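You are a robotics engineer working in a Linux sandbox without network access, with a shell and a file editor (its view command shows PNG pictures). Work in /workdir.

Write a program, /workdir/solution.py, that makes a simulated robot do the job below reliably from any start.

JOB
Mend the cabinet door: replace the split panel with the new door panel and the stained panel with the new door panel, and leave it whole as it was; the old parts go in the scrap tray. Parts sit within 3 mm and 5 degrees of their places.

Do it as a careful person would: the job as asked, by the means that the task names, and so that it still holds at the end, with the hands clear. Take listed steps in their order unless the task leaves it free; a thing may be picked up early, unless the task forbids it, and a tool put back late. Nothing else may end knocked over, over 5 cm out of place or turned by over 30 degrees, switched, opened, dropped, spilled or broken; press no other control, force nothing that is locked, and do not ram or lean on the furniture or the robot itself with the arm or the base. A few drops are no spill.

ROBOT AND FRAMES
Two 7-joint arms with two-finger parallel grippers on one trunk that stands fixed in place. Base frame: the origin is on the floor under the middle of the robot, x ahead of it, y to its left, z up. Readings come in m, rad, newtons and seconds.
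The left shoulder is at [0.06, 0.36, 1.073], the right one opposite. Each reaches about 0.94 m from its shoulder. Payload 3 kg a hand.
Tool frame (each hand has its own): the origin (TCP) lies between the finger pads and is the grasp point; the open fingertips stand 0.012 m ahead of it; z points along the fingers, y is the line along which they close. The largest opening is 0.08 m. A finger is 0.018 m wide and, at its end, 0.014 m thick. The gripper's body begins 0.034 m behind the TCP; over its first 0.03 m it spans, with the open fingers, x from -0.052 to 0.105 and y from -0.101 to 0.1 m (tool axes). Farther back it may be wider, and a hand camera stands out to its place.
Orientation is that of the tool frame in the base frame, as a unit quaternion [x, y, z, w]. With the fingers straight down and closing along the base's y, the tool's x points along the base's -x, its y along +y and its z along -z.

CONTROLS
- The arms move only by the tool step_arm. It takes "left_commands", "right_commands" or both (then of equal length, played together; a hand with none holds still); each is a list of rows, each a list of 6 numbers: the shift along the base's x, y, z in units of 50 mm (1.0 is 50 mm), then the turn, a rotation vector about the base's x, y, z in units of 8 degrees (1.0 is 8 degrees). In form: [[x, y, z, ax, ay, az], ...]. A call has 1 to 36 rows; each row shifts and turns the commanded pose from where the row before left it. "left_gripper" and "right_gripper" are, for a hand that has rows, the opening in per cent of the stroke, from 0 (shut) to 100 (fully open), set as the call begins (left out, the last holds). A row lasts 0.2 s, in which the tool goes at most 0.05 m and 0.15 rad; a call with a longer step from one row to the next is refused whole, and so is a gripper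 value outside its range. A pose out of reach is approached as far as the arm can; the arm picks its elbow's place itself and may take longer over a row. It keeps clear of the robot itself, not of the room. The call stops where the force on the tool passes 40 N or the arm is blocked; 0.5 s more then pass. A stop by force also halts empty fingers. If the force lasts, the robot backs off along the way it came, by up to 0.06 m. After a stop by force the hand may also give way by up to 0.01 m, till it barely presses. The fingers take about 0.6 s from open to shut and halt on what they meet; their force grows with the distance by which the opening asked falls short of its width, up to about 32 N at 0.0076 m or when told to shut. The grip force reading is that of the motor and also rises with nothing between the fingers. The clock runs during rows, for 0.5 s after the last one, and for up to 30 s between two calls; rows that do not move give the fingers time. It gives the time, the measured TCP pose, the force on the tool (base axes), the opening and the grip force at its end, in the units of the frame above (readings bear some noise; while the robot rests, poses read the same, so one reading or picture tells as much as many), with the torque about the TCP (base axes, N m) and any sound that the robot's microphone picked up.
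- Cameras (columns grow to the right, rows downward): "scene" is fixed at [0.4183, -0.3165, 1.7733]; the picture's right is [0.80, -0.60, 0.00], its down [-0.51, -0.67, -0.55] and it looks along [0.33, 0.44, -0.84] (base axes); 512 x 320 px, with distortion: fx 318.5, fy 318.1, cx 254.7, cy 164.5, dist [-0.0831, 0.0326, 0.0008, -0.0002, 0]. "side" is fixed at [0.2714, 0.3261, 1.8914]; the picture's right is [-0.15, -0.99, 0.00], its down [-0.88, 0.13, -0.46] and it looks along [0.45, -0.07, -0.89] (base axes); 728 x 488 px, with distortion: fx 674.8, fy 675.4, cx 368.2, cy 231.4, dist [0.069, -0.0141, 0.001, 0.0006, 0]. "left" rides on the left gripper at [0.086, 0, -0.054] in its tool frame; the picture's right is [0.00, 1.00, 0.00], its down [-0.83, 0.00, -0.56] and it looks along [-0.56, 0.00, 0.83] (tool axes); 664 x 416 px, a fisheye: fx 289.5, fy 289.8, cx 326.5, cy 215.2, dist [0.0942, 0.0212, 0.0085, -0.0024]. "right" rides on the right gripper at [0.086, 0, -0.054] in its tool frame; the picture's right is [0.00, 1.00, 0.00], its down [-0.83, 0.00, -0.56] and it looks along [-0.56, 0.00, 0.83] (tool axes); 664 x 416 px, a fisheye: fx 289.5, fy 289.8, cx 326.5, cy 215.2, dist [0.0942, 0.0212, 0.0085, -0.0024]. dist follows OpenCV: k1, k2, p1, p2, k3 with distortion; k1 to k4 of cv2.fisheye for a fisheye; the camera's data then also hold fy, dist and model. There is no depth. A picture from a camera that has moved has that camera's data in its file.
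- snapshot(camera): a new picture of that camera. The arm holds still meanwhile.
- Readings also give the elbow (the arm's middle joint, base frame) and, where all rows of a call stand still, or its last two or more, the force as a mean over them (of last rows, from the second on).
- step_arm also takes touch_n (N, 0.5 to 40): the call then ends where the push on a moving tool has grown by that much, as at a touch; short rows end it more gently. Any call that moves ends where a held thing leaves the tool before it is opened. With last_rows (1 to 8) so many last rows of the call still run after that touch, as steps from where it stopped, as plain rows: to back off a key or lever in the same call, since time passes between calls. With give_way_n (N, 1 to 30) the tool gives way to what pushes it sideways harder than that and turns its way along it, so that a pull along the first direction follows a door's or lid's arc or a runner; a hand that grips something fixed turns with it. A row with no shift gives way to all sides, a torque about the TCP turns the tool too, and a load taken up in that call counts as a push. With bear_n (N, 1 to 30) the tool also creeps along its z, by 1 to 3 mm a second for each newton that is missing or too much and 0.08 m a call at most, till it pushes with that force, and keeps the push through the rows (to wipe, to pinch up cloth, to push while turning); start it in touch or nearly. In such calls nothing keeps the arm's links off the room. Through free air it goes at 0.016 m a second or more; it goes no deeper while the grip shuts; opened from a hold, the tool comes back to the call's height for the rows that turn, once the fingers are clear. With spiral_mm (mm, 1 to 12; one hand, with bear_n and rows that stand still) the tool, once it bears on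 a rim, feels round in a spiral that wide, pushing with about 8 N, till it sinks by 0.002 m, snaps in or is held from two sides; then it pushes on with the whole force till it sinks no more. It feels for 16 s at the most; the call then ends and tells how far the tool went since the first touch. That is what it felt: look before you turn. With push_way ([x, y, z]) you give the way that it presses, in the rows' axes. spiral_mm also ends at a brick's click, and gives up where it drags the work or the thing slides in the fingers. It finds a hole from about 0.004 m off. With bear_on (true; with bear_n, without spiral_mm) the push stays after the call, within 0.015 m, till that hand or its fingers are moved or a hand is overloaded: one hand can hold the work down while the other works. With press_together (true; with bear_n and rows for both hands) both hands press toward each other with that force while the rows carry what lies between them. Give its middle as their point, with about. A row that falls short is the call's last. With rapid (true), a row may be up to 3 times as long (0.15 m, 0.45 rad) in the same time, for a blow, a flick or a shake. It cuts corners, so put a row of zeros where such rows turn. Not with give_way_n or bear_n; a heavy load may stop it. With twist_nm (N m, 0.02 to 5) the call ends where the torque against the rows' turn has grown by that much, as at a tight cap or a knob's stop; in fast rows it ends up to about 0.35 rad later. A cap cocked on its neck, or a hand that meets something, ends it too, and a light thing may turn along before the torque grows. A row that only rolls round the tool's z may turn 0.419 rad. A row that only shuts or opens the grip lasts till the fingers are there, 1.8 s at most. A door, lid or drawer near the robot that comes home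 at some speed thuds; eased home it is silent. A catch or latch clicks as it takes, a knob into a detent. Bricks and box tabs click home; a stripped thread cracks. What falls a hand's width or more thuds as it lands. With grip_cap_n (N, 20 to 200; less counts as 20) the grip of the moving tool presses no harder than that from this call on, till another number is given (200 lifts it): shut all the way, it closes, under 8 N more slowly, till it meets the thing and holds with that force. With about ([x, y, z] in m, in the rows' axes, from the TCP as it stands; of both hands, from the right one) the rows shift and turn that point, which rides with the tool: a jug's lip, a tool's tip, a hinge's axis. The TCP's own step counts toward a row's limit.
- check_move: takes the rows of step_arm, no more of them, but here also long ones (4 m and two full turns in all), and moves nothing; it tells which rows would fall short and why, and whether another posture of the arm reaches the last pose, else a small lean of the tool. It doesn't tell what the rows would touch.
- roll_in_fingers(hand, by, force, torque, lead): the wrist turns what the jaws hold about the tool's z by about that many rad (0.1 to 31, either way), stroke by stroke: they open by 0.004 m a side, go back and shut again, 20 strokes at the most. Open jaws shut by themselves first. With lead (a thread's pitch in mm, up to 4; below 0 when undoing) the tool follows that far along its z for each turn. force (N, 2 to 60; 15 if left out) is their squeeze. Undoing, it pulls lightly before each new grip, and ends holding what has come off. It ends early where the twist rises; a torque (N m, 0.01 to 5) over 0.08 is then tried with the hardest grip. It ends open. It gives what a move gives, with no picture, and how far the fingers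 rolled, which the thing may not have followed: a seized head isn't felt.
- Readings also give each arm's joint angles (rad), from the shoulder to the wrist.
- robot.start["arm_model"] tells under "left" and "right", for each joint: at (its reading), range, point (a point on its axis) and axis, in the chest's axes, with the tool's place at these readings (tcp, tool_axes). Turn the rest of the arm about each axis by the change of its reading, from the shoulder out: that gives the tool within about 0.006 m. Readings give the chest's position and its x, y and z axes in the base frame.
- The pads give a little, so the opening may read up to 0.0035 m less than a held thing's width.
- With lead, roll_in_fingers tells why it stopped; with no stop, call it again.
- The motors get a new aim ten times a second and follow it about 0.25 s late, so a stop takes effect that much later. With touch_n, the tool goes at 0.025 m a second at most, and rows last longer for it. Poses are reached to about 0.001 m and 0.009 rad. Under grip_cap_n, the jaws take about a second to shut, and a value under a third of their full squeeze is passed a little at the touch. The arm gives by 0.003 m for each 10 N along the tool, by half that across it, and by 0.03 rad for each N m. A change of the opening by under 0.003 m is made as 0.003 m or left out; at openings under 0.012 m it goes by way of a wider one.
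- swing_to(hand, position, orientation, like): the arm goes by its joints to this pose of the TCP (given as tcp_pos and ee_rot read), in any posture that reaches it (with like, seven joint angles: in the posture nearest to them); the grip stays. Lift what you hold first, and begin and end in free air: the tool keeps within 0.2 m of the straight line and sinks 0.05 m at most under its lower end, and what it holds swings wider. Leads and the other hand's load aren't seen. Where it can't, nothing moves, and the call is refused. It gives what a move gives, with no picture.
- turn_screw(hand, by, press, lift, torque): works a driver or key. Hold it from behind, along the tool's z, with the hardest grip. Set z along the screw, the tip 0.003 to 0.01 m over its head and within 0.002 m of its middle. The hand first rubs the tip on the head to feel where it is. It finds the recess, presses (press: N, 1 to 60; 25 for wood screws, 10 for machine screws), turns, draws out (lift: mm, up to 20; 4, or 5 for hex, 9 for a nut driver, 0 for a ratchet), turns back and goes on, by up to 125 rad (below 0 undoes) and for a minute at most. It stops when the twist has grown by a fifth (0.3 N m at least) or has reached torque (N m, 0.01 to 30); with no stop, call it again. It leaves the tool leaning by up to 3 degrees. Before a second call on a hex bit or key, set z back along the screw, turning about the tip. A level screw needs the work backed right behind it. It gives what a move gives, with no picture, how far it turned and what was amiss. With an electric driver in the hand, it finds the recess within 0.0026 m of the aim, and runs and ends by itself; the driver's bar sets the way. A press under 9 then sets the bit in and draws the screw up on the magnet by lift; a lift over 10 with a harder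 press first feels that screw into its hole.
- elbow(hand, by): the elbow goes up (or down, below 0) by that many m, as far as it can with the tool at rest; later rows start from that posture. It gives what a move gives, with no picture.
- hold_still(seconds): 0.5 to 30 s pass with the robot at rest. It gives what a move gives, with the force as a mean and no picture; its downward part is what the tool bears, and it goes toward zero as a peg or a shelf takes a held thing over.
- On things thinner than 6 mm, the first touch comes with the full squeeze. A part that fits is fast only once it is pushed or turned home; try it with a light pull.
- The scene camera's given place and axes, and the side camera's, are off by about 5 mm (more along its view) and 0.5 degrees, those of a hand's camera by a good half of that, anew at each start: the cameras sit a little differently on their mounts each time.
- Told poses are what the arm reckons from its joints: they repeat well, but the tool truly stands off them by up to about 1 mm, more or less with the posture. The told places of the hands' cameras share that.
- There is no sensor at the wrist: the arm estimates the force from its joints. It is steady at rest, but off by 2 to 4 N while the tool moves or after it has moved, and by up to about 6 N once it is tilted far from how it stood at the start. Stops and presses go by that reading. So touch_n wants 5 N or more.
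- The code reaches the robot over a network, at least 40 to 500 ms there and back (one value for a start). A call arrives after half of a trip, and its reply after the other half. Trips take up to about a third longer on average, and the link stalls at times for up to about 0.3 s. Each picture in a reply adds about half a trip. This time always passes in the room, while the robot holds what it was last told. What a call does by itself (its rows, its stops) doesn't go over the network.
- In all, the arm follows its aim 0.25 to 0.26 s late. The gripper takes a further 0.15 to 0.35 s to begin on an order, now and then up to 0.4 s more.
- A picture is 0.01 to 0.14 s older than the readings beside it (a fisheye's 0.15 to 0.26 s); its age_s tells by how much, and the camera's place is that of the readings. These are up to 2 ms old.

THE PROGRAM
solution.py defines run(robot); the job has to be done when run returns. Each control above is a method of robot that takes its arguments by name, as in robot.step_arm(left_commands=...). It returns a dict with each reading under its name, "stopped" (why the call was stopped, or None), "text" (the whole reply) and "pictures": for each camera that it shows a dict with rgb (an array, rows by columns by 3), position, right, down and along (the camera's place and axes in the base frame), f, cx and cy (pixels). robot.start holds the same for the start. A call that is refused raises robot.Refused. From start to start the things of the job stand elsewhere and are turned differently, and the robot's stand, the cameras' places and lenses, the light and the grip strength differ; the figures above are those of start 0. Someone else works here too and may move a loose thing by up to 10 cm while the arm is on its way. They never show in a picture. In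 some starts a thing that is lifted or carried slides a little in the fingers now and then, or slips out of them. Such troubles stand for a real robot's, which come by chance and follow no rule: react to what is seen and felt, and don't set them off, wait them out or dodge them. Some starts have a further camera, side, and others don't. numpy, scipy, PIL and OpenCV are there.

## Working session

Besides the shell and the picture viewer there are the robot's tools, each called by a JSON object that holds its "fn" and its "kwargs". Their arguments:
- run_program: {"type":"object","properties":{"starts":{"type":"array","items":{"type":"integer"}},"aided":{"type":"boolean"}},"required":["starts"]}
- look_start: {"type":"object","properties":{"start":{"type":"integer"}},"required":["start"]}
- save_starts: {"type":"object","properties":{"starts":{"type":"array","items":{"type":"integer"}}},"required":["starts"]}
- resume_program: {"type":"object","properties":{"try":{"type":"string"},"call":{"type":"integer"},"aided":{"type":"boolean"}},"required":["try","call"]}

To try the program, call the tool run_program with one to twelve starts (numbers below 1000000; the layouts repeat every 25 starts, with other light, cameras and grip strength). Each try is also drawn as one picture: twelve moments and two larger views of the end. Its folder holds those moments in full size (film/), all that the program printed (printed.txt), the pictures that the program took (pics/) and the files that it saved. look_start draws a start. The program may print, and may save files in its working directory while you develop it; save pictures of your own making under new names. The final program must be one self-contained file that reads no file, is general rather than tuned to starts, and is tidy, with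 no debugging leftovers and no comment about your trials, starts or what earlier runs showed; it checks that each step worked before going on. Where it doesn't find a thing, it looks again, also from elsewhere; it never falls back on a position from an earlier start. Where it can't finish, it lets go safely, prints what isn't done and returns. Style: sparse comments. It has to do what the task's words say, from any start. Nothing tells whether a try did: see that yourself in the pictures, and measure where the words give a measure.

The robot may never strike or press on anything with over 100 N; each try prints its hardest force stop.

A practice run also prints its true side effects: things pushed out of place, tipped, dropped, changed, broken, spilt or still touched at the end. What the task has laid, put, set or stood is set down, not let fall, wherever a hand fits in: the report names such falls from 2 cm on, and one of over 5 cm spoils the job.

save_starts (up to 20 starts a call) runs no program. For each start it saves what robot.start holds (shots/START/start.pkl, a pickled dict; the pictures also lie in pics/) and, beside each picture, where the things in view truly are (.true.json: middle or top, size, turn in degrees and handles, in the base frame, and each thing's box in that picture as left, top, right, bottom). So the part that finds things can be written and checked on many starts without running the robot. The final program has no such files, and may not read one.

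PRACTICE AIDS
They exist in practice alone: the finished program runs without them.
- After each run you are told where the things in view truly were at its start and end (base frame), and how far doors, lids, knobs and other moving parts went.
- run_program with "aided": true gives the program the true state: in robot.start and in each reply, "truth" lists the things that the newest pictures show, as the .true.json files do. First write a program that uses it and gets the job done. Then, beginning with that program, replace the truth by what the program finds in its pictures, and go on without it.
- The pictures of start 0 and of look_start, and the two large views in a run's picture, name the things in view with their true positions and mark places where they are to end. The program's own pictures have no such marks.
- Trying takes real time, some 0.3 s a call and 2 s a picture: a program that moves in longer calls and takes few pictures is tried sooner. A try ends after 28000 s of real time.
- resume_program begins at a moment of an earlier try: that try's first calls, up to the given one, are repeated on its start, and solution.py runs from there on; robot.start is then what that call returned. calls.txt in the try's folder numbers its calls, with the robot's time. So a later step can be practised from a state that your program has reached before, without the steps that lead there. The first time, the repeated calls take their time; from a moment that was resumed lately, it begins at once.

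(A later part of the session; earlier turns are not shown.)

```bash
cd /workdir && cat mk.sh && wc -l src/* && cat src/a_geom.py src/b_vision.py
```

```text
./build.sh a_geom.py b_vision.py c_arm.py dbg.py d_scene.py e_hand.py f_job.py "$@"
  233 src/a_geom.py
  288 src/b_vision.py
  101 src/c_arm.py
  266 src/d_scene.py
   30 src/dbg.py
  166 src/e_hand.py
  292 src/f_job.py
   15 src/t_survey.py
   17 src/z_dev.py
 1408 total
"""Mend the panelled cabinet door.

The left arm draws the pegs, lifts the top rail off, swaps the damaged panels and closes
the door again. The right hand serves as a second camera. Every part is located by fitting
its outline to the hand cameras' pictures.
"""
from contextlib import suppress
from itertools import product

import cv2
import numpy as np
from scipy.ndimage import minimum_filter
from scipy.spatial import ConvexHull
from scipy.spatial.transform import Rotation


class Trouble(Exception):
    """A step that cannot be carried out."""


class Miss(Trouble):
    """A step that went wrong and may be tried again."""


# ---------------------------------------------------------------- geometry

def shift(x=0.0, y=0.0, z=0.0):
    T = np.eye(4)
    T[:3, 3] = x, y, z
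    return T


def turn(axis, degrees):
    T = np.eye(4)
    T[:3, :3] = Rotation.from_euler(axis, degrees, degrees=True).as_matrix()
    return T


def nudge(six):
    T = shift(*six[:3])
    T[:3, :3] = Rotation.from_rotvec(six[3:]).as_matrix()
    return T


def six_of(T):
    return np.r_[T[:3, 3], Rotation.from_matrix(T[:3, :3]).as_rotvec()]


def carry(T, points):
    return np.asarray(points, float) @ T[:3, :3].T + T[:3, 3]


def unit(v):
    return v / (np.linalg.norm(v, axis=-1, keepdims=True) + 1e-12)


def heading(T):
    return np.degrees(np.arctan2(T[1, 0], T[0, 0]))


def level(T):
    return shift(*T[:3, 3]) @ turn("z", heading(T))


def raised(T, by):
    return shift(z=by) @ T


def blend(A, B, share):
    T = A @ nudge(np.r_[0, 0, 0, share * six_of(inv(A) @ B)[3:]])
    T[:3, 3] += share * (B[:3, 3] - A[:3, 3])
    return T


def apart(A, B):
    """Distance in m and angle in degrees between two poses."""
    d = six_of(inv(A) @ B)
    return np.linalg.norm(d[:3]), np.degrees(np.linalg.norm(d[3:]))


def wiggle(start, goal, first, second):
    """Poses from start to goal, three times round an ellipse with the two given half axes."""
    turns = np.linspace(0, 6 * np.pi, 23)[1:-1]
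    return [shift(*np.cos(a) * np.array(first) + np.sin(a) * np.array(second)) @ blend(start, goal, a / (6 * np.pi))
            for a in turns] + [goal]


def lattice(*axes):
    return np.array(list(product(*[np.atleast_1d(a) for a in axes])), float)


inv = np.linalg.inv


class Solid:
    """A convex body of one colour."""

    def __init__(self, corners, colour, spacing=0.004):
        self.corners, self.colour = np.asarray(corners, float), colour
        hull = ConvexHull(self.corners)
        self.planes = np.unique(hull.equations.round(7), axis=0)
        self.middle = self.corners.mean(0)
        self.radius = np.linalg.norm(self.corners - self.middle, axis=1).max()
        rows = []
        for i, others in enumerate(hull.neighbors):
            for j in others[others > i]:
                m, n = hull.equations[[i, j], :3]
                if m @ n < 0.9999:
                    a, b = self.corners[np.intersect1d(hull.simplices[i], hull.simplices[j])]
                    count = int(np.ceil(np.linalg.norm(b - a) / spacing))
                    rows += [[a + (b - a) * (k + 0.5) / count, unit(b - a), m, n] for k in range(count)]
        self.edges = np.array(rows)

    def outside(self, points):
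        return (points @ self.planes[:, :3].T + self.planes[:, 3]).max(-1)

    def hit(self, origin, rays):
        slope = rays @ self.planes[:, :3].T
        t = -(self.planes[:, :3] @ origin + self.planes[:, 3]) / np.where(slope == 0, 1e-12, slope)
        enter = np.where(slope < 0, t, 0).max(1)
        return np.where((0 < enter) & (enter < np.where(slope >= 0, t, np.inf).min(1)), enter, np.inf)


def box(x, y, z, colour, spacing=0.004):
    spans = [(-s, s) if np.isscalar(s) else s for s in (x, y, z)]
    return Solid(lattice(*spans), colour, spacing)


def lathe(profile, colour):
    angles = np.arange(12) * np.pi / 6 + np.pi / 12
    return Solid([(x, r * np.cos(a), r * np.sin(a)) for x, r in profile for a in angles], colour, 0.002)


class Thing:
    """Solids at a pose, which follows the base that they rest on."""

    def __init__(self, solids, local, base=None):
        self.solids, self.local, self.base = solids, local, base

    @property
    def pose(self):
        return self.local if self.base is None else self.base.pose @ self.local

    @pose.setter
    def pose(self, pose):
        self.local = pose if self.base is None else inv(self.base.pose) @ pose

    def rest_on(self, base):
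        self.base, self.pose = base, self.pose

    def points(self):
        return carry(self.pose, np.concatenate([s.corners for s in self.solids]))


def room(movers, things):
    """The narrowest gap between two groups of things, up to 5 cm."""
    least = 0.05
    for a, b in product(movers, things):
        into_b = inv(b.pose) @ a.pose
        for s, t in product(a.solids, b.solids):
            if t.outside(carry(into_b, s.middle)) - s.radius < least and s.outside(carry(inv(into_b), t.middle)) - t.radius < least:
                least = min(least, t.outside(carry(into_b, s.edges[:, 0])).min(),
                            s.outside(carry(inv(into_b), t.edges[:, 0])).min())
    return least


# The parts' own axes: x through the door (away from the robot), y along it, z up.
SIDES = (1, -1)
PITCH = 0.1013
TABLE_Z = -0.102
RAIL_SEAT = shift(z=0.069)
PANEL_SEATS = [shift(0, k * PITCH, -0.0005) for k in (1, 0, -1)]
PEG_SEATS = [shift(-0.0105, s * 0.159, 0.069) for s in SIDES]
PANEL_HALF = np.array([0.006, 0.043, 0.0545])
PEG_REST = 0.0074

CHEEKS = [(0.0035, 0.0105), (-0.0105, -0.0035)]
FRAME = ([box(c, (s * 0.138, s * 0.18), (-0.09, 0.0893), "red") for c in CHEEKS for s in SIDES]
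         + [box(c, (s * 0.0367, s * 0.0647), (-0.048, 0.0473), "red") for c in CHEEKS for s in SIDES]
         + [box(c, 0.138, (-0.09, -0.048), "red") for c in CHEEKS]
         + [box(0.0035, (s * 0.145, s * 0.18), (-0.09, 0.048), "red") for s in SIDES]
         + [box(0.0033, (s * 0.0437, s * 0.0577), (-0.054, 0.0533), "red") for s in SIDES]
         + [box(0.0035, 0.145, (-0.09, -0.055), "red")])
JIG = ([box(0.052, 0.2, (TABLE_Z, -0.09), "jig", 0.01)]
       + [box(0.048, (s * 0.095, s * 0.2), (-0.09, -0.06), "jig", 0.01) for s in SIDES])
RAIL = ([box(0.0105, 0.138, 0.0205, "red")]
        + [box(0.0033, (s * 0.145, s * 0.18), 0.0205, "red", 0.003) for s in SIDES]
        + [box(0.0033, 0.145, (-0.014, 0.0205), "red")])
PANEL = [box(0.003, 0.043, 0.0545, "pale", 0.003),
         Solid(np.r_[lattice((-0.003, 0.003), (-0.031, 0.031), (-0.0425, 0.0425)),
                     lattice((-0.006, 0.006), (-0.025, 0.025), (-0.0365, 0.0365))], "pale")]
PEG = [lathe([(-0.0195, 0.0044), (-0.0155, 0.0077), (-0.0007, 0.0077), (0, 0.007)], "brown"),
       lathe([(0, 0.004), (0.0185, 0.004), (0.0205, 0.003)], "brown")]
STAND = [box(x, 0.055, (0, 0.048), "tan") for x in ((-0.055, -0.037), 0.023, (0.037, 0.055))]
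STAND_SEATS = [shift(x, 0, 0.0625) for x in (-0.03, 0.03)]
TRAY = ([box((s * 0.082, s * 0.09), 0.108, (0, 0.035), "tray") for s in SIDES]
        + [box(0.09, (s * 0.1, s * 0.108), (0, 0.035), "tray") for s in SIDES]
        + [box(0.09, 0.108, (0, 0.006), "tray")])
TRAY_FLOOR = 0.006
BENCH_EDGE = -0.16
BENCH = [box((BENCH_EDGE, 0.4), 0.8, (-0.05, 0), "bench", 0.02)]

PAD_X, PAD_Z = (-0.0095, 0.0085), (-0.0045, 0.0104)
FINGERS = [[box(PAD_X, (0, s * 0.0092), PAD_Z, "black", 0.002),
            box(PAD_X, (s * 0.0092, s * 0.0145), PAD_Z, "metal"),
            Solid(np.r_[lattice(PAD_X, (s * 0.0092, s * 0.0145), PAD_Z[0]),
                        lattice((-0.0125, 0.0125), (s * 0.018, s * 0.03), -0.034)], "metal")] for s in SIDES]
PALM = [box(0.026, 0.102, (-0.105, -0.034), "metal", 0.008),
        box((-0.052, -0.026), 0.02, (-0.085, -0.044), "metal", 0.008),
        box((0.074, 0.107), 0.014, (-0.085, -0.045), "metal", 0.008),
        box((0.026, 0.074), 0.008, (-0.1, -0.066), "metal", 0.008),
        box(0.048, 0.048, (-0.26, -0.1), "metal", 0.01)]
DOWN = turn("y", 180)
CAMERA = shift(0.0862, 0, -0.0541) @ turn("y", -34.25) @ turn("z", 90)


def hand_things(tool, gap):
    return [Thing(f, tool @ shift(y=s * gap / 2)) for f, s in zip(FINGERS, SIDES)] + [Thing(PALM, tool)]


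def cast(origin, rays, things):
    """Range and colour of the first solid that each ray meets."""
    ranges, colours = np.full(len(rays), np.inf), np.full(len(rays), "", "U8")
    for thing in things:
        back = inv(thing.pose)
        start, local = carry(back, origin), rays @ back[:3, :3].T
        for solid in thing.solids:
            towards = solid.middle - start
            near = np.flatnonzero(towards @ towards - (local @ towards) ** 2 < solid.radius ** 2)
            t = solid.hit(start, local[near])
            first = t < ranges[near]
            ranges[near[first]], colours[near[first]] = t[first], solid.colour
    return ranges, colours


# ---------------------------------------------------------------- pictures

BENCH_RGB = np.array([105.0, 127.0, 102.0])
WOODS = ["pale", "jig", "tan", "tray"]
ALIKE = {"red": ["red", "brown"], "brown": ["red", "brown"], "bench": WOODS + ["red", "brown"]}
METRIC = np.repeat([0.001, np.pi / 180], 3)


def above(value, limit, width):
    return np.clip(0.5 + (value - limit) / (2 * width), 0, 1)


def likeness(rgb, colour):
    """How much balanced pixels look like a material, from 0 to 1."""
    r, g, b = np.moveaxis(np.log(rgb + 4), -1, 0)
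    rg, gb, light = r - g, g - b, rgb[..., 1] / BENCH_RGB[1]
    if colour == "bench":
        return above(-rg, 0.06, 0.04) * above(gb, 0.07, 0.04)
    if colour == "red":
        return above(rg, 0.37, 0.06) * above(gb + 0.4 * np.minimum(light, 1), 0.53, 0.06)
    if colour == "brown":
        shade = np.maximum(0.5 - light, 0)
        return (above(rg + 0.3 * shade, 0.13, 0.06) * above(0.3 * shade - gb, -0.40, 0.06)
                * above(rg - gb + 0.9 * shade, -0.09, 0.05) * above(-light, -0.85, 0.1))
    if colour == "pale":
        return above(rg, -0.03, 0.04) * above(-rg - gb, -0.5, 0.06) * above(gb, 0.08, 0.05) * above(light, 0.5, 0.1)
    if colour == "tan":
        return above(rg + gb, 0.5, 0.06) * above(-rg, -0.39, 0.05) * above(gb - rg, 0.05, 0.05)
    if colour == "wood":
        return above(rg, -0.03, 0.04) * above(-rg, -0.39, 0.05) * above(gb, 0.08, 0.05) * above(light, 0.45, 0.1)
    if colour == "tray":
        return above(rg, -0.07, 0.04) * above(-rg, -0.24, 0.05) * above(light, 0.6, 0.15)
    return above(-light, -0.62, 0.15) * above(-np.hypot(rg, gb), -0.2, 0.06)


class View:
    """A hand camera's picture, with both hands as they stood."""

    def __init__(self, picture, mount, gap, others):
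        self.picture, self.mount, self.others = picture, mount, others
        self.told = shift(*picture["position"])
        self.told[:3, :3] = Rotation.from_matrix(
            np.column_stack([picture[k] for k in ("right", "down", "along")])).as_matrix()
        self.tool = self.told @ inv(CAMERA)
        self.hands = hand_things(self.tool, gap)
        raw = cv2.GaussianBlur(np.asarray(picture["rgb"], np.float32), (0, 0), 0.7)
        self.size = np.array(raw.shape[1::-1])
        bench = raw[likeness(raw, "bench") > 0.9]
        gain = BENCH_RGB / np.median(bench, axis=0) if len(bench) > 3000 else np.ones(3)
        self.rgb = raw * gain.astype(np.float32)
        self.maps = {}

    @property
    def pose(self):
        return self.told @ self.mount.pose

    def _radius(self, angle):
        return angle * np.polyval(np.r_[self.picture["dist"][::-1], 1], angle ** 2)

    def pixels(self, local):
        c = self.picture
        r = np.hypot(local[..., 0], local[..., 1]) + 1e-12
        scale = self._radius(np.minimum(np.arctan2(r, local[..., 2]), 1.5)) / r
        return np.stack([c["cx"] + c["f"] * scale * local[..., 0], c["cy"] + c["fy"] * scale * local[..., 1]], -1)

    def project(self, points):
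        return self.pixels(carry(inv(self.pose), points))

    def rays(self, pixels):
        c = self.picture
        xy = (pixels - [c["cx"], c["cy"]]) / [c["f"], c["fy"]]
        table = np.linspace(0, 1.5, 600)
        angle = np.interp(np.linalg.norm(xy, axis=-1), self._radius(table), table)[..., None]
        return np.concatenate([unit(xy) * np.sin(angle), np.cos(angle)], -1) @ self.pose[:3, :3].T

    def covers(self, pixels, margin=0):
        c = self.picture
        return (((pixels > margin) & (pixels < self.size - 1 - margin)).all(-1)
                & (np.linalg.norm(pixels - [c["cx"], c["cy"]], axis=-1) < 1.15 * c["f"]))

    def sample(self, pixels):
        return cv2.remap(self.rgb, pixels.astype(np.float32), None, cv2.INTER_LINEAR, borderMode=cv2.BORDER_REPLICATE)

    def map(self, colour):
        if colour not in self.maps:
            self.maps[colour] = likeness(self.rgb, colour)
        return self.maps[colour]

    def backdrop(self, things):
        """For every third pixel, the range and the colour of the known thing that it shows."""
        rows, columns = (np.arange(1, n + 2, 3) for n in self.size[::-1])
        found = cast(self.pose[:3, 3], self.rays(lattice(rows, columns)[:, ::-1]), self.hands + self.others + things)
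        return [a.reshape(len(rows), -1) for a in found]

    def outline(self, thing, scene):
        """Points of a thing's visible outline, in its own axes, with their outward normals in the picture."""
        edges = np.concatenate([s.edges for s in thing.solids])
        eye = carry(inv(thing.pose), self.pose[:3, 3])
        facing = np.einsum("nkj,nj->nk", edges[:, 2:], eye - edges[:, 0]) > 0
        edges = edges[facing[:, 0] != facing[:, 1]]
        at, ahead, out = (self.project(carry(thing.pose, edges[:, 0] + d))
                          for d in (0, 1e-4 * edges[:, 1], 1e-4 * (edges[:, 2] + edges[:, 3])))
        normals = unit(ahead - at)[:, ::-1] * [1, -1]
        normals *= np.sign(np.sum(normals * (out - at), 1))[:, None]
        keep = self.covers(at, 4)
        points, at, normals = edges[keep, 0], at[keep], normals[keep]
        things = [t for t in self.hands + self.others + scene if t is not thing] + [thing]
        rays = self.rays(np.r_[at - 1.5 * normals, at + 2 * normals, at + 0.3 * normals])
        ranges, colours = (a.reshape(3, -1) for a in cast(self.pose[:3, 3], rays, things))
        own, reach = thing.solids[0].colour, np.linalg.norm(points - eye, axis=1)
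        keep = (colours[0] == own) & (colours[1:] != own).all(0) & (ranges[1:] > reach - 0.003).all(0)
        return points[keep], normals[keep]

    def borders(self, pixels, normals, colour, reach):
        """Where, along each normal, the colour ends; and whether such a place was found."""
        steps = np.arange(-reach - 2.5, reach + 2.6, 0.5)
        line = pixels[:, None] + steps[:, None] * normals[:, None]
        aside = 1.2 * normals[:, None, ::-1] * [1, -1]
        rgb = (self.sample(line - aside) + self.sample(line) + self.sample(line + aside)) / 3
        own = likeness(rgb, colour)
        slope = np.linalg.norm(rgb[:, 2:] - rgb[:, :-2], axis=-1)
        before, peak, after = slope[:, 3:-5], slope[:, 4:-4], slope[:, 5:-3]
        change = np.maximum(own[:, 2:-8], own[:, :-10]) - np.minimum(own[:, 8:-2], own[:, 10:])
        if colour == "pale":  # On other pale wood a panel shows by being lighter.
            light = np.log(rgb.sum(-1) + 1)
            change = np.maximum(change, own[:, :-10] * np.clip(4 * (light[:, 2:-8] - light[:, 8:-2]), 0, 0.5))
        strong = np.minimum(4 + 0.1 * rgb[:, 5:-5].mean(-1), 15)
        merit = np.minimum(peak / strong, 1) * change * (peak >= before) * (peak > after) * (peak > 3)
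        best = (merit * np.exp(-0.7 * (steps[5:-5] / reach) ** 2)).argmax(1)
        a, b, c, merit = (m[np.arange(len(best)), best] for m in (before, peak, after, merit))
        return steps[5:-5][best] + 0.25 * np.clip((a - c) / (a - 2 * b + c - 1e-9), -1, 1), merit > 0.15


def fit(pairs, free, scene, reaches=(8, 5, 3, 2, 2)):
    """Move the free things (and camera mounts) till the outlines match the pictures.

    pairs lists (view, thing); free gives each movable a spread (mm and degrees, own axes).
    Returns, for each pair, how many outline points matched and how many were in view.
    """
    movers = list(free)
    first = [m.pose for m in movers]
    spread = np.concatenate([free[m] * METRIC for m in movers])
    x = np.zeros(len(spread))

    def place(x):
        for mover, pose, six in zip(movers, first, (x * spread).reshape(-1, 6)):
            mover.pose = pose @ nudge(six)

    for reach in reaches:
        marks, tally = [], []
        for view, thing in pairs:
            points, normals = view.outline(thing, scene)
            if len(points):
                at = view.project(carry(thing.pose, points))
                offsets, found = view.borders(at, normals, thing.solids[0].colour, reach)
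                marks.append((view, thing, points[found], normals[found], (np.sum(at * normals, 1) + offsets)[found]))
            tally.append((np.sum(found & (abs(offsets) < 1.2)) if len(points) else 0, len(points)))
        if not marks:
            break

        def misses(x):
            place(x)
            return np.concatenate([np.sum(v.project(carry(t.pose, p)) * n, 1) - goal for v, t, p, n, goal in marks])

        miss = misses(x)
        slopes = np.column_stack([(misses(x + d) - miss) / 0.01 if s else 0 * miss
                                  for d, s in zip(0.01 * np.eye(len(x)), spread)])
        step = np.zeros(len(x))
        for scale in (reach, reach / 2, reach / 3, reach / 4):
            weighted = slopes.T / (1 + ((miss + slopes @ step) / scale) ** 2) ** 2 / 2
            step = -np.linalg.solve(weighted @ slopes + np.eye(len(x)), weighted @ miss + x)
        x = x + step
        place(x)
    return np.array(tally)


def agreement(views, limits, pattern, poses):
    """How well the pictures bear a pattern out at each pose, from -1 to 1.

    A pattern lists (points, colour, sign): the points should, or should not, show that colour.
    limits give, for each view and colour, how far off a point may lie and still tell something.
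    """
    scores = []
    for points, colour, sign in pattern:
        world = points @ poses[:, :3, :3].transpose(0, 2, 1) + poses[:, None, :3, 3]
        total, count = 0, 0.15 * len(points)
        for view, limit in zip(views, limits):
            local = carry(inv(view.pose), world)
            pixels = view.pixels(local)
            u, v = np.moveaxis(np.clip(pixels.round(), 0, view.size - 1).astype(int), -1, 0)
            seen = view.covers(pixels) & (np.linalg.norm(local, axis=-1) < limit[colour][v // 3, u // 3])
            total = total + (seen * (2 * view.map(colour)[v, u] - 1)).sum(1)
            count = count + seen.sum(1)
        scores.append(sign * total / count)
    return (np.mean(scores, 0) + np.min(scores, 0)) / 2


def search(views, scene, pattern, spots, turns, spread, count=3):
    """The best few distinct poses for a pattern, from spots and turns that lie about spread (mm, degrees) apart."""
    limits = []
    for ranges, colours in (view.backdrop(scene) for view in views):
        limits.append({c: minimum_filter(np.where(np.isin(colours, ALIKE.get(c, WOODS)), 0, ranges + 0.008), 3)
                       for _, c, _ in pattern})

    def rate(pattern, poses):
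        return np.concatenate([agreement(views, limits, pattern, part)
                               for part in np.array_split(poses, len(poses) // 2000 + 1)])

    points, colour, _ = pattern[0]
    poses = np.tile(np.eye(4), (len(spots), 1, 1))
    poses[:, :3, 3] = spots
    scores = rate([(points[np.argsort(np.linalg.norm(points[:, :2], axis=1))[:5]], colour, 1)], poses)
    keep = np.argsort(-scores)[:np.clip(np.sum(scores > -0.6), 1, 120000 // len(turns))]
    poses = (poses[keep, None] @ np.array(turns)).reshape(-1, 4, 4)
    scores = rate(pattern, poses)

    def near(poses, pose, scale):
        gaps = abs(poses - pose)
        return ((gaps[..., :3, 3].max(-1) < scale * spread[0] / 1000)
                & (gaps[..., :3, :3].max((-1, -2)) < scale * np.radians(spread[5])))

    found, chance = [], np.random.default_rng(0)
    for _ in range(count + 5):
        pose = poses[scores.argmax()]
        scores[near(poses, pose, 1.5)] = -2
        for scale in np.geomspace(0.6, 0.08, 9):
            steps = np.r_[np.zeros((1, 6)), chance.normal(0, scale, (120, 6))] * spread * METRIC
            trials = np.tile(pose, (len(steps), 1, 1))
            trials[:, :3, :3] = Rotation.from_rotvec(steps[:, 3:]).as_matrix() @ pose[:3, :3]
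            trials[:, :3, 3] += steps[:, :3]
            trial = rate(pattern, trials)
            pose = trials[trial.argmax()]
        found.append((trial.max(), pose))
    distinct = []
    for score, pose in sorted(found, key=lambda f: -f[0]):
        if score > 0.3 and not any(near(other, pose, 1) for other in distinct):
            distinct.append(pose)
    return distinct[:count]


def mesh(x, y, z):
    return lattice(*[np.linspace(*span) if isinstance(span, tuple) else span for span in (x, y, z)])


def ring(x, y, z, count=9):
    along = np.linspace(-1, 1, count)
    return np.r_[lattice((-x, x), along * y, z), lattice(along * x, (-y, y), z)]


DOOR_PATTERN = [
    (np.r_[mesh(0, (-0.165, 0.165, 12), [-0.068, 0.069]), mesh(0, [-0.159, -0.05, 0.05, 0.159], (-0.04, 0.04, 4))], "red", 1),
    (mesh(0, np.add.outer([-PITCH, 0, PITCH], [-0.02, 0.02]).ravel(), (-0.025, 0.025, 3)), "red", -1),
    (np.r_[mesh(0, [-0.2, 0.2], (-0.06, 0.08, 6)), mesh(0.02, (-0.17, 0.17, 10), 0.108)], "red", -1)]
TRAY_PATTERN = [(np.r_[mesh((-0.06, 0.06, 3), (-0.075, 0.075, 3), 0.01), ring(0.082, 0.1, 0.028, 6)], "tray", 1),
                (ring(0.112, 0.13, 0.02), "bench", 1)]
STAND_PATTERN = [(mesh([-0.047, -0.012, 0.012, 0.047], (-0.047, 0.047, 5), [0.01, 0.042]), "wood", 1),
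                 (np.r_[ring(0.075, 0.075, 0.01), ring(0.1, 0.1, 0.01, 5)], "bench", 1)]
PEG_PATTERN = [(np.r_[mesh((-0.015, -0.003, 3), (-0.004, 0.004, 3), 0), mesh((0.004, 0.017, 5), 0, 0)], "brown", 1),
               (np.r_[mesh((-0.016, 0.02, 6), [-0.013, 0.013], 0), mesh((0.012, 0.02, 3), [-0.008, 0.008], 0),
                      mesh([-0.029, 0.028], (-0.005, 0.005, 3), 0)], "brown", -1)]
RAIL_PATTERN = [(mesh(0, (-0.172, 0.172, 25), 0), "red", 1),
                (np.r_[mesh([-0.04, 0.04], (-0.17, 0.17, 6), 0), mesh([-0.004, 0.004], [-0.205, -0.195, 0.195, 0.205], 0)], "red", -1)]
PANEL_PATTERN = [(mesh((-0.048, 0.048, 5), (-0.037, 0.037, 5), 0), "pale", 1), (ring(0.066, 0.054, 0, 6), "pale", -1)]


def turns(headings, axis="x", angles=(0,), spins=(0,)):
    return [turn("z", h) @ turn(axis, a) @ turn("z", s) for h, a, s in product(headings, angles, spins)]


# For each kind of thing: its pattern, the turns and the spread to search by, and its poses in the pattern's axes.
SEARCHES = [
    (TRAY, TRAY_PATTERN, turns(range(-90, 90, 10)), (15, 15, 0, 0, 0, 10), [np.eye(4)]),
    (STAND, STAND_PATTERN, turns(range(-45, 45, 10)), (15, 15, 0, 0, 0, 10), turns((0, 90))),
    (PEG, PEG_PATTERN, turns(range(0, 360, 20)), (4, 4, 0, 0, 0, 20), [np.eye(4)]),
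    (RAIL, RAIL_PATTERN, turns(range(-90, 90, 5), "x", range(-30, 31, 6)), (12, 12, 12, 4, 4, 5),
     turns([0], "y", range(0, 360, 45))),
    (PANEL, PANEL_PATTERN, turns(range(0, 180, 15)) + turns(range(0, 360, 20), "y", range(18, 91, 18), range(0, 180, 45)),
     (14, 14, 14, 15, 15, 18), [turn("y", 90)])]


def marking(view, panel):
    """The share of a panel's face that is darker than the wood beside it."""
    face = mesh(-0.006, (-0.028, 0.028, 57), (-0.036, 0.036, 73))
    light = view.sample(view.project(carry(panel.pose, face)).reshape(57, 73, 2)).sum(-1)
    beside = np.minimum(np.maximum.accumulate(light), np.maximum.accumulate(light[::-1])[::-1])
    return np.mean(light < 0.85 * beside)
```

```bash
cd /workdir && cat src/c_arm.py src/dbg.py src/d_scene.py
```

```text
# ---------------------------------------------------------------- arms

class Arm:
    def __init__(self, cell, name):
        self.cell, self.name = cell, name
        self.update()
        self.aim = self.pose
        self.mount = Thing([], np.eye(4))
        self.shoulder = np.array([0.06, 0.36 if name == "left" else -0.36, 1.073])

    def update(self):
        position, quaternion, gap, force = (np.array(self.cell.reply[f"{self.name}_{key}"], float)
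                                            for key in ("tcp_pos", "ee_rot", "finger_gap", "contact_force"))
        self.pose, self.gap, self.force = shift(*position), float(gap), force
        self.pose[:3, :3] = Rotation.from_quat(quaternion).as_matrix()

    def posture(self, tool):
        """How far the wrist is from the shoulder, and the last joint's angle, at a tool pose."""
        x, y, z = carry(inv(tool), self.shoulder)
        return np.hypot(np.hypot(x, y) - 0.088, z + 0.207), (np.degrees(np.arctan2(y, x)) + 225) % 360 - 225

    def reaches(self, tool, stretch=0.7):
        distance, angle = self.posture(tool)
        return distance < stretch and -195 < angle < 108

    def route(self, start, goals):
        """The poses from start on, with long turns split so that the wrist keeps off its stop."""
        poses = [start]
        for goal in goals:
            swing = self.posture(goal)[1] - self.posture(poses[-1])[1]
            if abs(swing) > 120:
                poses.append(blend(poses[-1] @ turn("z", -swing / 2), goal @ turn("z", swing / 2), 0.5))
            poses.append(goal)
        return poses

    def rows(self, start, goal, pace):
        way = goal[:3, 3] - start[:3, 3]
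        spin = Rotation.from_matrix(goal[:3, :3] @ start[:3, :3].T).as_rotvec()
        need = max(np.linalg.norm(way) / pace, np.linalg.norm(spin) / 0.13, 1e-6)
        shares = np.ones(int(np.ceil(need - 1e-9)))
        if pace > 0.01 and need > 1.5:
            shares = np.r_[0.4, np.ones(int(np.ceil(need - 0.6))), 0.4]
        return np.outer(shares / shares.sum(), np.r_[way / 0.05, np.degrees(spin) / 8])

    def move(self, *goals, pace=0.04, opening=None, wait=0, **options):
        """Go through the goals at pace m a row. True if nothing stopped the arm."""
        poses = self.route(self.aim, goals)
        rows = np.concatenate([self.rows(a, b, pace) for a, b in zip(poses, poses[1:])] + [np.zeros((wait, 6))])
        if opening is not None:
            options[f"{self.name}_gripper"] = float(np.clip(opening / 0.08 * 100, 0, 100))
        for part in np.array_split(rows, (len(rows) + 35) // 36):
            reply = self.cell.call("step_arm", **{f"{self.name}_commands": part.tolist()}, **options)
            self.update()
            if reply["stopped"]:
                self.aim = self.pose
                return False
        self.aim = poses[-1]
        return True

    def travel(self, *goals, **options):
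        """A move through free air. True if it arrived."""
        for _ in range(3):
            if not self.move(*goals, wait=1, **options):
                return False
            distance, angle = apart(self.pose, self.aim)
            if np.linalg.norm(self.force) > 12:
                return False
            if distance < 0.0015 and angle < 0.6:
                self.aim = blend(self.aim, self.pose, 0.5)
                return True
            self.aim, goals = self.pose, goals[-1:]
        return distance < 0.004 and angle < 2

    def heard(self, sound):
        return any(sound in line for line in self.cell.reply["text"].splitlines() if line.startswith("heard"))

    def grip(self, opening):
        self.move(opening=opening, wait=4)
        return self.gap

    def look(self):
        picture = self.cell.call("snapshot", camera=self.name)["pictures"][self.name]
        other = self.cell.right if self is self.cell.left else self.cell.left
        view = View(picture, self.mount, self.gap, hand_things(other.pose, other.gap))
        self.pose = view.tool
        return view


class Cell:
    def __init__(self, robot):
        self.robot, self.reply = robot, robot.start
        self.left, self.right = Arm(self, "left"), Arm(self, "right")

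    def call(self, control, **arguments):
        try:
            self.reply = {**self.reply, **getattr(self.robot, control)(**arguments)}
        except self.robot.Refused as refusal:
            raise Trouble(f"the robot refused a call ({refusal})")
        return self.reply


# ---- development only
import pickle as _pk, sys as _sys, os as _os
_LOG = []
def note(*a):
    with open('log.txt', 'a') as f: print(*a, file=f)

_call = Cell.call
def _dbg_call(self, control, **a):
    r = _call(self, control, **a)
    fr = _sys._getframe(1); names = []
    while fr and len(names) < 6:
        n = fr.f_code.co_name
        if n not in ('call', 'run', '<listcomp>'): names.append('%s:%d' % (n, fr.f_lineno) if len(names) else n)
        if n == 'run': break
        fr = fr.f_back
    e = dict(r); e['where'] = names; e['control'] = control; e['args'] = a
    e['mounts'] = (self.left.mount.pose.copy(), self.right.mount.pose.copy())
    with open('log.pkl', 'ab') as f: _pk.dump(e, f)
    _LOG.append(1)
    if control != 'snapshot':
        h = 'right' if 'right_commands' in a or a.get('hand') == 'right' else 'left'
        extra = [l[:110] for l in r['text'].split('\n') if not l.startswith(('left', 'right', 'chest', 'clock', 'stops so'))]
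        note('#%d %.0fs' % (len(_LOG), r['clock']), '<'.join(names[1:4]), h[0], r[h + '_tcp_pos'], 'F', r[h + '_contact_force'], 'g', r[h + '_finger_gap'], *extra)
    return r
Cell.call = _dbg_call
np.set_printoptions(suppress=True, linewidth=200)
def mm(T):
    s = six_of(T); return np.r_[s[:3] * 1000, np.degrees(s[3:])].round(1)


# ---------------------------------------------------------------- the bench as seen

ALONG = turn("z", -90) @ DOWN
PARK = shift(0.36, -0.26, 1.12) @ turn("z", 20) @ turn("y", -20) @ DOWN
MOUNT_SPREAD = (3, 3, 4, 0.4, 0.4, 0.4)


def share(tally):
    matched, seen = np.sum(tally, 0)
    return matched / (seen + 10)


def best_fit(thing, poses, fitter, enough=1.0):
    """Fit a thing from each of some poses, and leave it where the fit scored best. Gives that score."""
    best = 0, thing.pose
    for tried, thing.pose in enumerate(poses, 1):
        best = max(best, (fitter(), thing.pose), key=lambda found: found[0])
        if best[0] > enough - 0.002 * tried:
            break
    score, thing.pose = best
    return score


class Scene:
    """What stands on the bench, kept up to date from pictures, and the moves among it."""

    def __init__(self, robot):
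        cell = Cell(robot)
        self.arm, self.eye = cell.left, cell.right
        self.door = np.eye(4)
        self.frame = Thing(FRAME, np.eye(4))
        self.rail = Thing(RAIL, RAIL_SEAT, self.frame)
        self.pegs = [Thing(PEG, seat, self.frame) for seat in PEG_SEATS]
        self.panels = [Thing(PANEL, seat, self.frame) for seat in PANEL_SEATS]
        self.things = [self.frame, Thing(JIG, np.eye(4), self.frame), self.rail, *self.pegs, *self.panels]
        self.tray, self.stand = Thing(TRAY, np.eye(4)), Thing(STAND, np.eye(4))
        self.spares = [Thing(PANEL, seat, self.stand) for seat in STAND_SEATS]
        self.held, self.held_gap = None, 0

    @property
    def bench(self):
        return level(self.door) @ shift(z=TABLE_Z)

    def without(self, *things):
        return [t for t in self.things if t not in things]

    # Moving

    def room_at(self, tool, gap, ignore=()):
        """The gap between the scene and the hand at a pose."""
        return room(hand_things(tool, gap), self.without(self.held, *ignore) + [Thing(BENCH, self.bench)])

    def room_for(self, part, pose):
        return room([Thing(part.solids, pose)], self.without(part))

    def clear_height(self, part, pose, margin=0.02):
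        """How far a part has to rise from a pose to be clear of everything."""
        return next((z for z in np.arange(margin, 0.25, 0.005) if self.room_for(part, raised(pose, z)) > margin), 0.25)

    def go(self, goal, opening=None):
        """Take the hand and its load to a goal, by the lowest way that is clear."""
        arm, start = self.arm, self.arm.aim

        def spare(tool):
            hand = self.room_at(tool, max(arm.gap, opening or 0))
            return min(hand, self.room_for(self.held, tool @ self.held.local) - 0.01) if self.held else hand

        def clear(first, last, ends):
            poses = arm.route(first, [last])
            between = (blend(a, b, k) for a, b in zip(poses, poses[1:])
                       for k in np.linspace(0, 1, int(np.dot(apart(a, b), (70, 0.15))) + 2))
            return all(spare(T) > min([0.015] + [gap - 0.002 + 0.2 * apart(T, end)[0] for gap, end in ends]) for T in between)

        path = [goal]
        if not clear(start, goal, [(spare(T), T) for T in (start, goal)]):
            for z in np.arange(max(start[2, 3], goal[2, 3]), max(start[2, 3], goal[2, 3], 1.12) + 0.001, 0.015):
                path = [raised(start, z - start[2, 3]), raised(goal, z - goal[2, 3]), goal]
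                if clear(*path[:2], []):
                    break
        arrived = arm.travel(*path, opening=opening)
        if not arrived:
            arm.move(raised(arm.aim, 0.03), pace=0.01)
        self.check_grip()
        if not arrived:
            raise Miss("the arm did not get where it was sent")

    def check_grip(self):
        part = self.held
        if part and self.arm.gap < 0.003:
            self.lose(part)
            raise Miss("a part slipped out of the fingers")
        if part and part.solids is PANEL and self.arm.gap < 0.008 < self.held_gap:
            part.pose = raised(part.pose, -0.025)  # It has slid till it hangs by its thin rim.
            self.held_gap = self.arm.gap

    def lose(self, part):
        part.rest_on(None)
        self.held, self.things = None, self.without(part)

    # Seeing

    def door_pairs(self, views):
        return [(v, t) for v in views for t in [self.frame] + [self.rail] * (self.rail.base is self.frame)]

    def look(self):
        """A picture from the working hand, with the door's pose refreshed from it."""
        view = self.arm.look()
        self.frame.pose = self.door
        fit(self.door_pairs([view]), {self.frame: (0.8, 0.8, 0.4, 0, 0.1, 0.1)}, self.things, (4, 3, 2))
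        return view

    def look_at_front(self, y=0.0, distance=0.12):
        self.go(self.door @ shift(-distance, y, 0.16) @ turn("y", -30) @ DOWN, 0.08)
        return self.look()

    def find_door(self):
        spots = mesh((0.55, 0.91, 25), (-0.1, 0.65, 51), (0.78, 0.9, 9))
        for x, y, yaw in (0.55, 0.3, 0), (0.45, 0.15, 0), (0.45, 0.45, 0), (0.5, 0.3, -25):
            if self.arm.travel(shift(x, y, 1.08) @ turn("z", yaw) @ DOWN, opening=0.08):
                view = self.arm.look()
                for self.frame.pose in search([view], [], DOOR_PATTERN, spots, turns(range(-30, 31, 10)), (15, 15, 15, 0, 0, 10)):
                    tally = fit(self.door_pairs([view]), {self.frame: (15, 15, 15, 0, 0, 3)}, self.things, (16, 12, 8, 5, 3, 2))
                    if share(tally) > 0.55:
                        return view
        raise Trouble("the door was not found")

    def calibrate(self):
        """Fit the door and the cameras' mounts to views from several sides."""
        arm, eye = self.arm, self.eye
        eye.travel(PARK)
        views = [self.find_door()]
        for place in (shift(-0.12, 0, 0.16) @ turn("y", -30) @ DOWN, shift(-0.05, -0.08, 0.17) @ turn("z", 70) @ DOWN,
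                      shift(0, 0, 0.17) @ ALONG, shift(-0.05, 0.08, 0.17) @ turn("z", -70) @ DOWN, None):
            pairs = self.door_pairs(views) + [(views[0], finger) for finger in views[0].hands[:2]]
            tally = fit(pairs, {self.frame: (8, 8, 8, 0, 0, 2), arm.mount: MOUNT_SPREAD}, self.things, (14, 10, 6, 4, 3, 2))
            self.door = self.frame.pose
            if place is not None:
                self.go(self.door @ place)
                views.append(arm.look())
        note('calib', round(share(tally), 2))
        if share(tally) < 0.6:
            raise Miss("the door does not look as it should")
        views.append(eye.look())
        fit([(views[-1], t) for t in [self.frame, self.rail] + views[-1].hands[:2]], {eye.mount: MOUNT_SPREAD},
            self.things, (16, 12, 8, 5, 3, 2))
        return views

    def riders(self, thing):
        return [thing] + [t for t in self.spares if t.base is thing]

    def match(self, thing, views, spread=(8, 8, 0.5, 0, 0, 6)):
        """Fit a thing from where it is thought to be (spread in base axes); how well its outline bears that out."""
        base, foot, riders = thing.base, Thing([], shift(*thing.pose[:3, 3])), self.riders(thing)
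        thing.rest_on(foot)
        tally = fit([(v, t) for v in views for t in riders], {foot: spread}, self.without(*riders) + riders, (12, 8, 5, 3, 2, 2))
        thing.rest_on(base)
        return share(tally)

    def berths(self, part):
        """Poses that a dropped part may have fallen into, where its colour alone does not give it away."""
        door = self.frame.pose
        if part.solids is PEG:
            return [door @ PEG_SEATS[self.pegs.index(part)] @ shift(-out) for out in (0, 0.005, 0.01, 0.015)]
        if part.solids is RAIL:
            return [raised(door @ RAIL_SEAT, z) for z in (0, 0.02, 0.04)]
        poses = [raised(door @ seat, z) for seat, z in product(PANEL_SEATS, (0, 0.05, 0.1))]
        poses += [self.stand.pose @ seat @ shift(y=y) for seat, y in product(STAND_SEATS, (-0.015, 0, 0.015))]
        if part in self.panels:
            poses += [self.tray.pose @ shift(x, y, 0.014) @ turn("z", yaw) @ turn("y", 90)
                      for x, y, yaw in product((-0.024, 0, 0.024), (-0.048, -0.024, 0, 0.024, 0.048), range(0, 180, 30))]
        return [pose for pose in poses if room([Thing(PANEL, pose)], [t for t in self.without(part) if t.solids is PANEL
                                                                      and t.base is not self.tray]) > 0]

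    def locate(self, thing, views):
        """Search the views for a thing. False leaves its pose as it was."""
        before, others = thing.pose, self.without(*self.riders(thing))
        pattern, rotations, spread, twists = next(how for solids, *how in SEARCHES if solids is thing.solids)
        step, floor, tumbles = spread[0] / 1000, self.bench[2, 3], spread[2] > 0
        spots = lattice(np.arange(0.52, 0.94, step), np.arange(-0.35, 0.85, step),
                        floor + (np.arange(0.006, 0.21, step) if tumbles else 0))
        if thing.solids is PEG:
            drops = cast(np.array([0, 0, 1000]), unit(spots - [0, 0, 1000]), [t for t in others if t.solids in (JIG, TRAY, STAND)])[0]
            spots[:, 2] = np.maximum(floor, 1000 - drops) + PEG_REST
        guesses = [pose @ twist for pose in search(views, others, pattern, spots, rotations, spread) for twist in twists]
        guesses += self.berths(thing) if thing not in (self.tray, self.stand) else []
        score = best_fit(thing, guesses, lambda: self.match(thing, views, (8, 8, 8, 8, 8, 8) if tumbles else (8, 8, 0.5, 0, 0, 6)))
        note('locate', thing.solids[0].colour, len(views), round(score, 2), mm(thing.pose))
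        if score < 0.55:
            thing.pose = before
        return score >= 0.55

    def hunt(self, thing):
        """Look for a thing from one place after another, beginning where it was last seen."""
        last = np.clip(carry(inv(self.bench), thing.pose[:3, 3])[1], -0.25, 0.3)
        self.things, views = self.without(*self.riders(thing)), []
        for x, y, yaw in [(-0.1, last, 0), (-0.08, last - 0.1, 70), (-0.05, last + 0.05, -80), (0.05, 0.8 * last, -90),
                          (-0.1, 0.28, 0), (0.03, 0.3, -90), (-0.1, 0, 0), (0.03, -0.12, -90), (-0.1, -0.28, 0)]:
            self.go(self.bench @ shift(x, y, 0.3) @ turn("z", yaw) @ DOWN, None if self.held else 0.08)
            views.append(self.look())
            if (len(views) > 2 or thing.solids not in (RAIL, PANEL)) and self.locate(thing, views):
                self.things += self.riders(thing)
                return
        raise Trouble("a part is nowhere to be seen")

    def find(self, thing):
        if thing not in self.things:
            self.hunt(thing)

    def approach(self, thing, hover):
        """Go to hover(), a pose and an opening that depend on the thing, till a picture from there confirms the thing."""
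        for _ in range(4):
            before = thing.pose
            self.go(*hover())
            view = self.look()
            score = 1 if thing is self.frame else self.match(thing, [view])
            distance, angle = apart(before, thing.pose)
            note('match', thing.solids[0].colour, round(score, 2), round(distance * 1000, 1), round(angle, 1))
            if score < 0.58:
                self.hunt(thing)
            elif distance < 0.008 and angle < 9:
                return view
        raise Miss("a part does not stay where it was seen")

    def survey(self, attempt):
        """Find the door, the stand and the tray."""
        self.things = self.without(self.tray, *self.riders(self.stand))
        views = self.calibrate()
        self.go(self.bench @ shift(-0.05, 0.29, 0.29) @ DOWN)
        above_stand = self.look()
        for thing, seen_in, side in (self.stand, [views[0], above_stand], 0.3), (self.tray, [views[0], views[3], views[-1]], -0.35):
            thing.pose = self.bench @ shift(y=side)
            if self.locate(thing, seen_in):
                self.things += self.riders(thing)
            self.find(thing)

    def gauge(self, views):
        """Measure how the held part sits in the fingers; how well the last view bears that out."""
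        part, start, tool = self.held, self.held.pose, self.arm.pose
        if part.solids is PEG:
            spread, guesses = (3, 0.4, 3, 0, 6, 0.7), lattice(0, (0, 0.003), (0, -12, 12))
        else:
            spread = (0.3, 6, 6, 5, 0.4, 0.4)
            guesses = lattice((0, -0.014, 0.014, -0.028, 0.028), (0, 0.01, -0.01, 0.02), (0, -8, 8, -20, 20, -35, 35))
        poses = [tool @ shift(aside, 0, out) @ turn("y", tip) @ inv(tool) @ start
                 for aside, out, tip in sorted(guesses, key=lambda g: np.dot(abs(g), (1, 0.5, 0.001)))]
        score = best_fit(part, poses, lambda: share(fit([(v, part) for v in views], {part: spread}, self.things, (7, 5, 3, 2, 2))[-1:]), 0.75)
        note('gauge', round(score, 2), mm(inv(start) @ part.pose))
        if score < 0.4:
            part.pose = start
        return score >= 0.4

    def inspect(self, attempt):
        """Measure the held part against the door, with the other hand's camera in front."""
        height = self.held.pose[2, 3] - self.door[2, 3] + 0.115
        place = shift(-0.18, -0.12 - 0.03 * (attempt % 2), height) @ turn("z", 25) @ turn("y", -35) @ DOWN
        self.eye.travel(level(self.door) @ place)
        views = [self.look(), self.eye.look()]
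        self.eye.travel(PARK)
        self.arm.update()
        self.check_grip()
        self.arm.pose = views[0].tool
        fit([(views[1], t) for t in [self.frame] + views[1].hands[:2]], {self.eye.mount: (1.5, 1.5, 1.5, 0.3, 0.3, 0.3)}, self.things)
        if not self.gauge(views):
            raise Miss("the held part cannot be made out")
```

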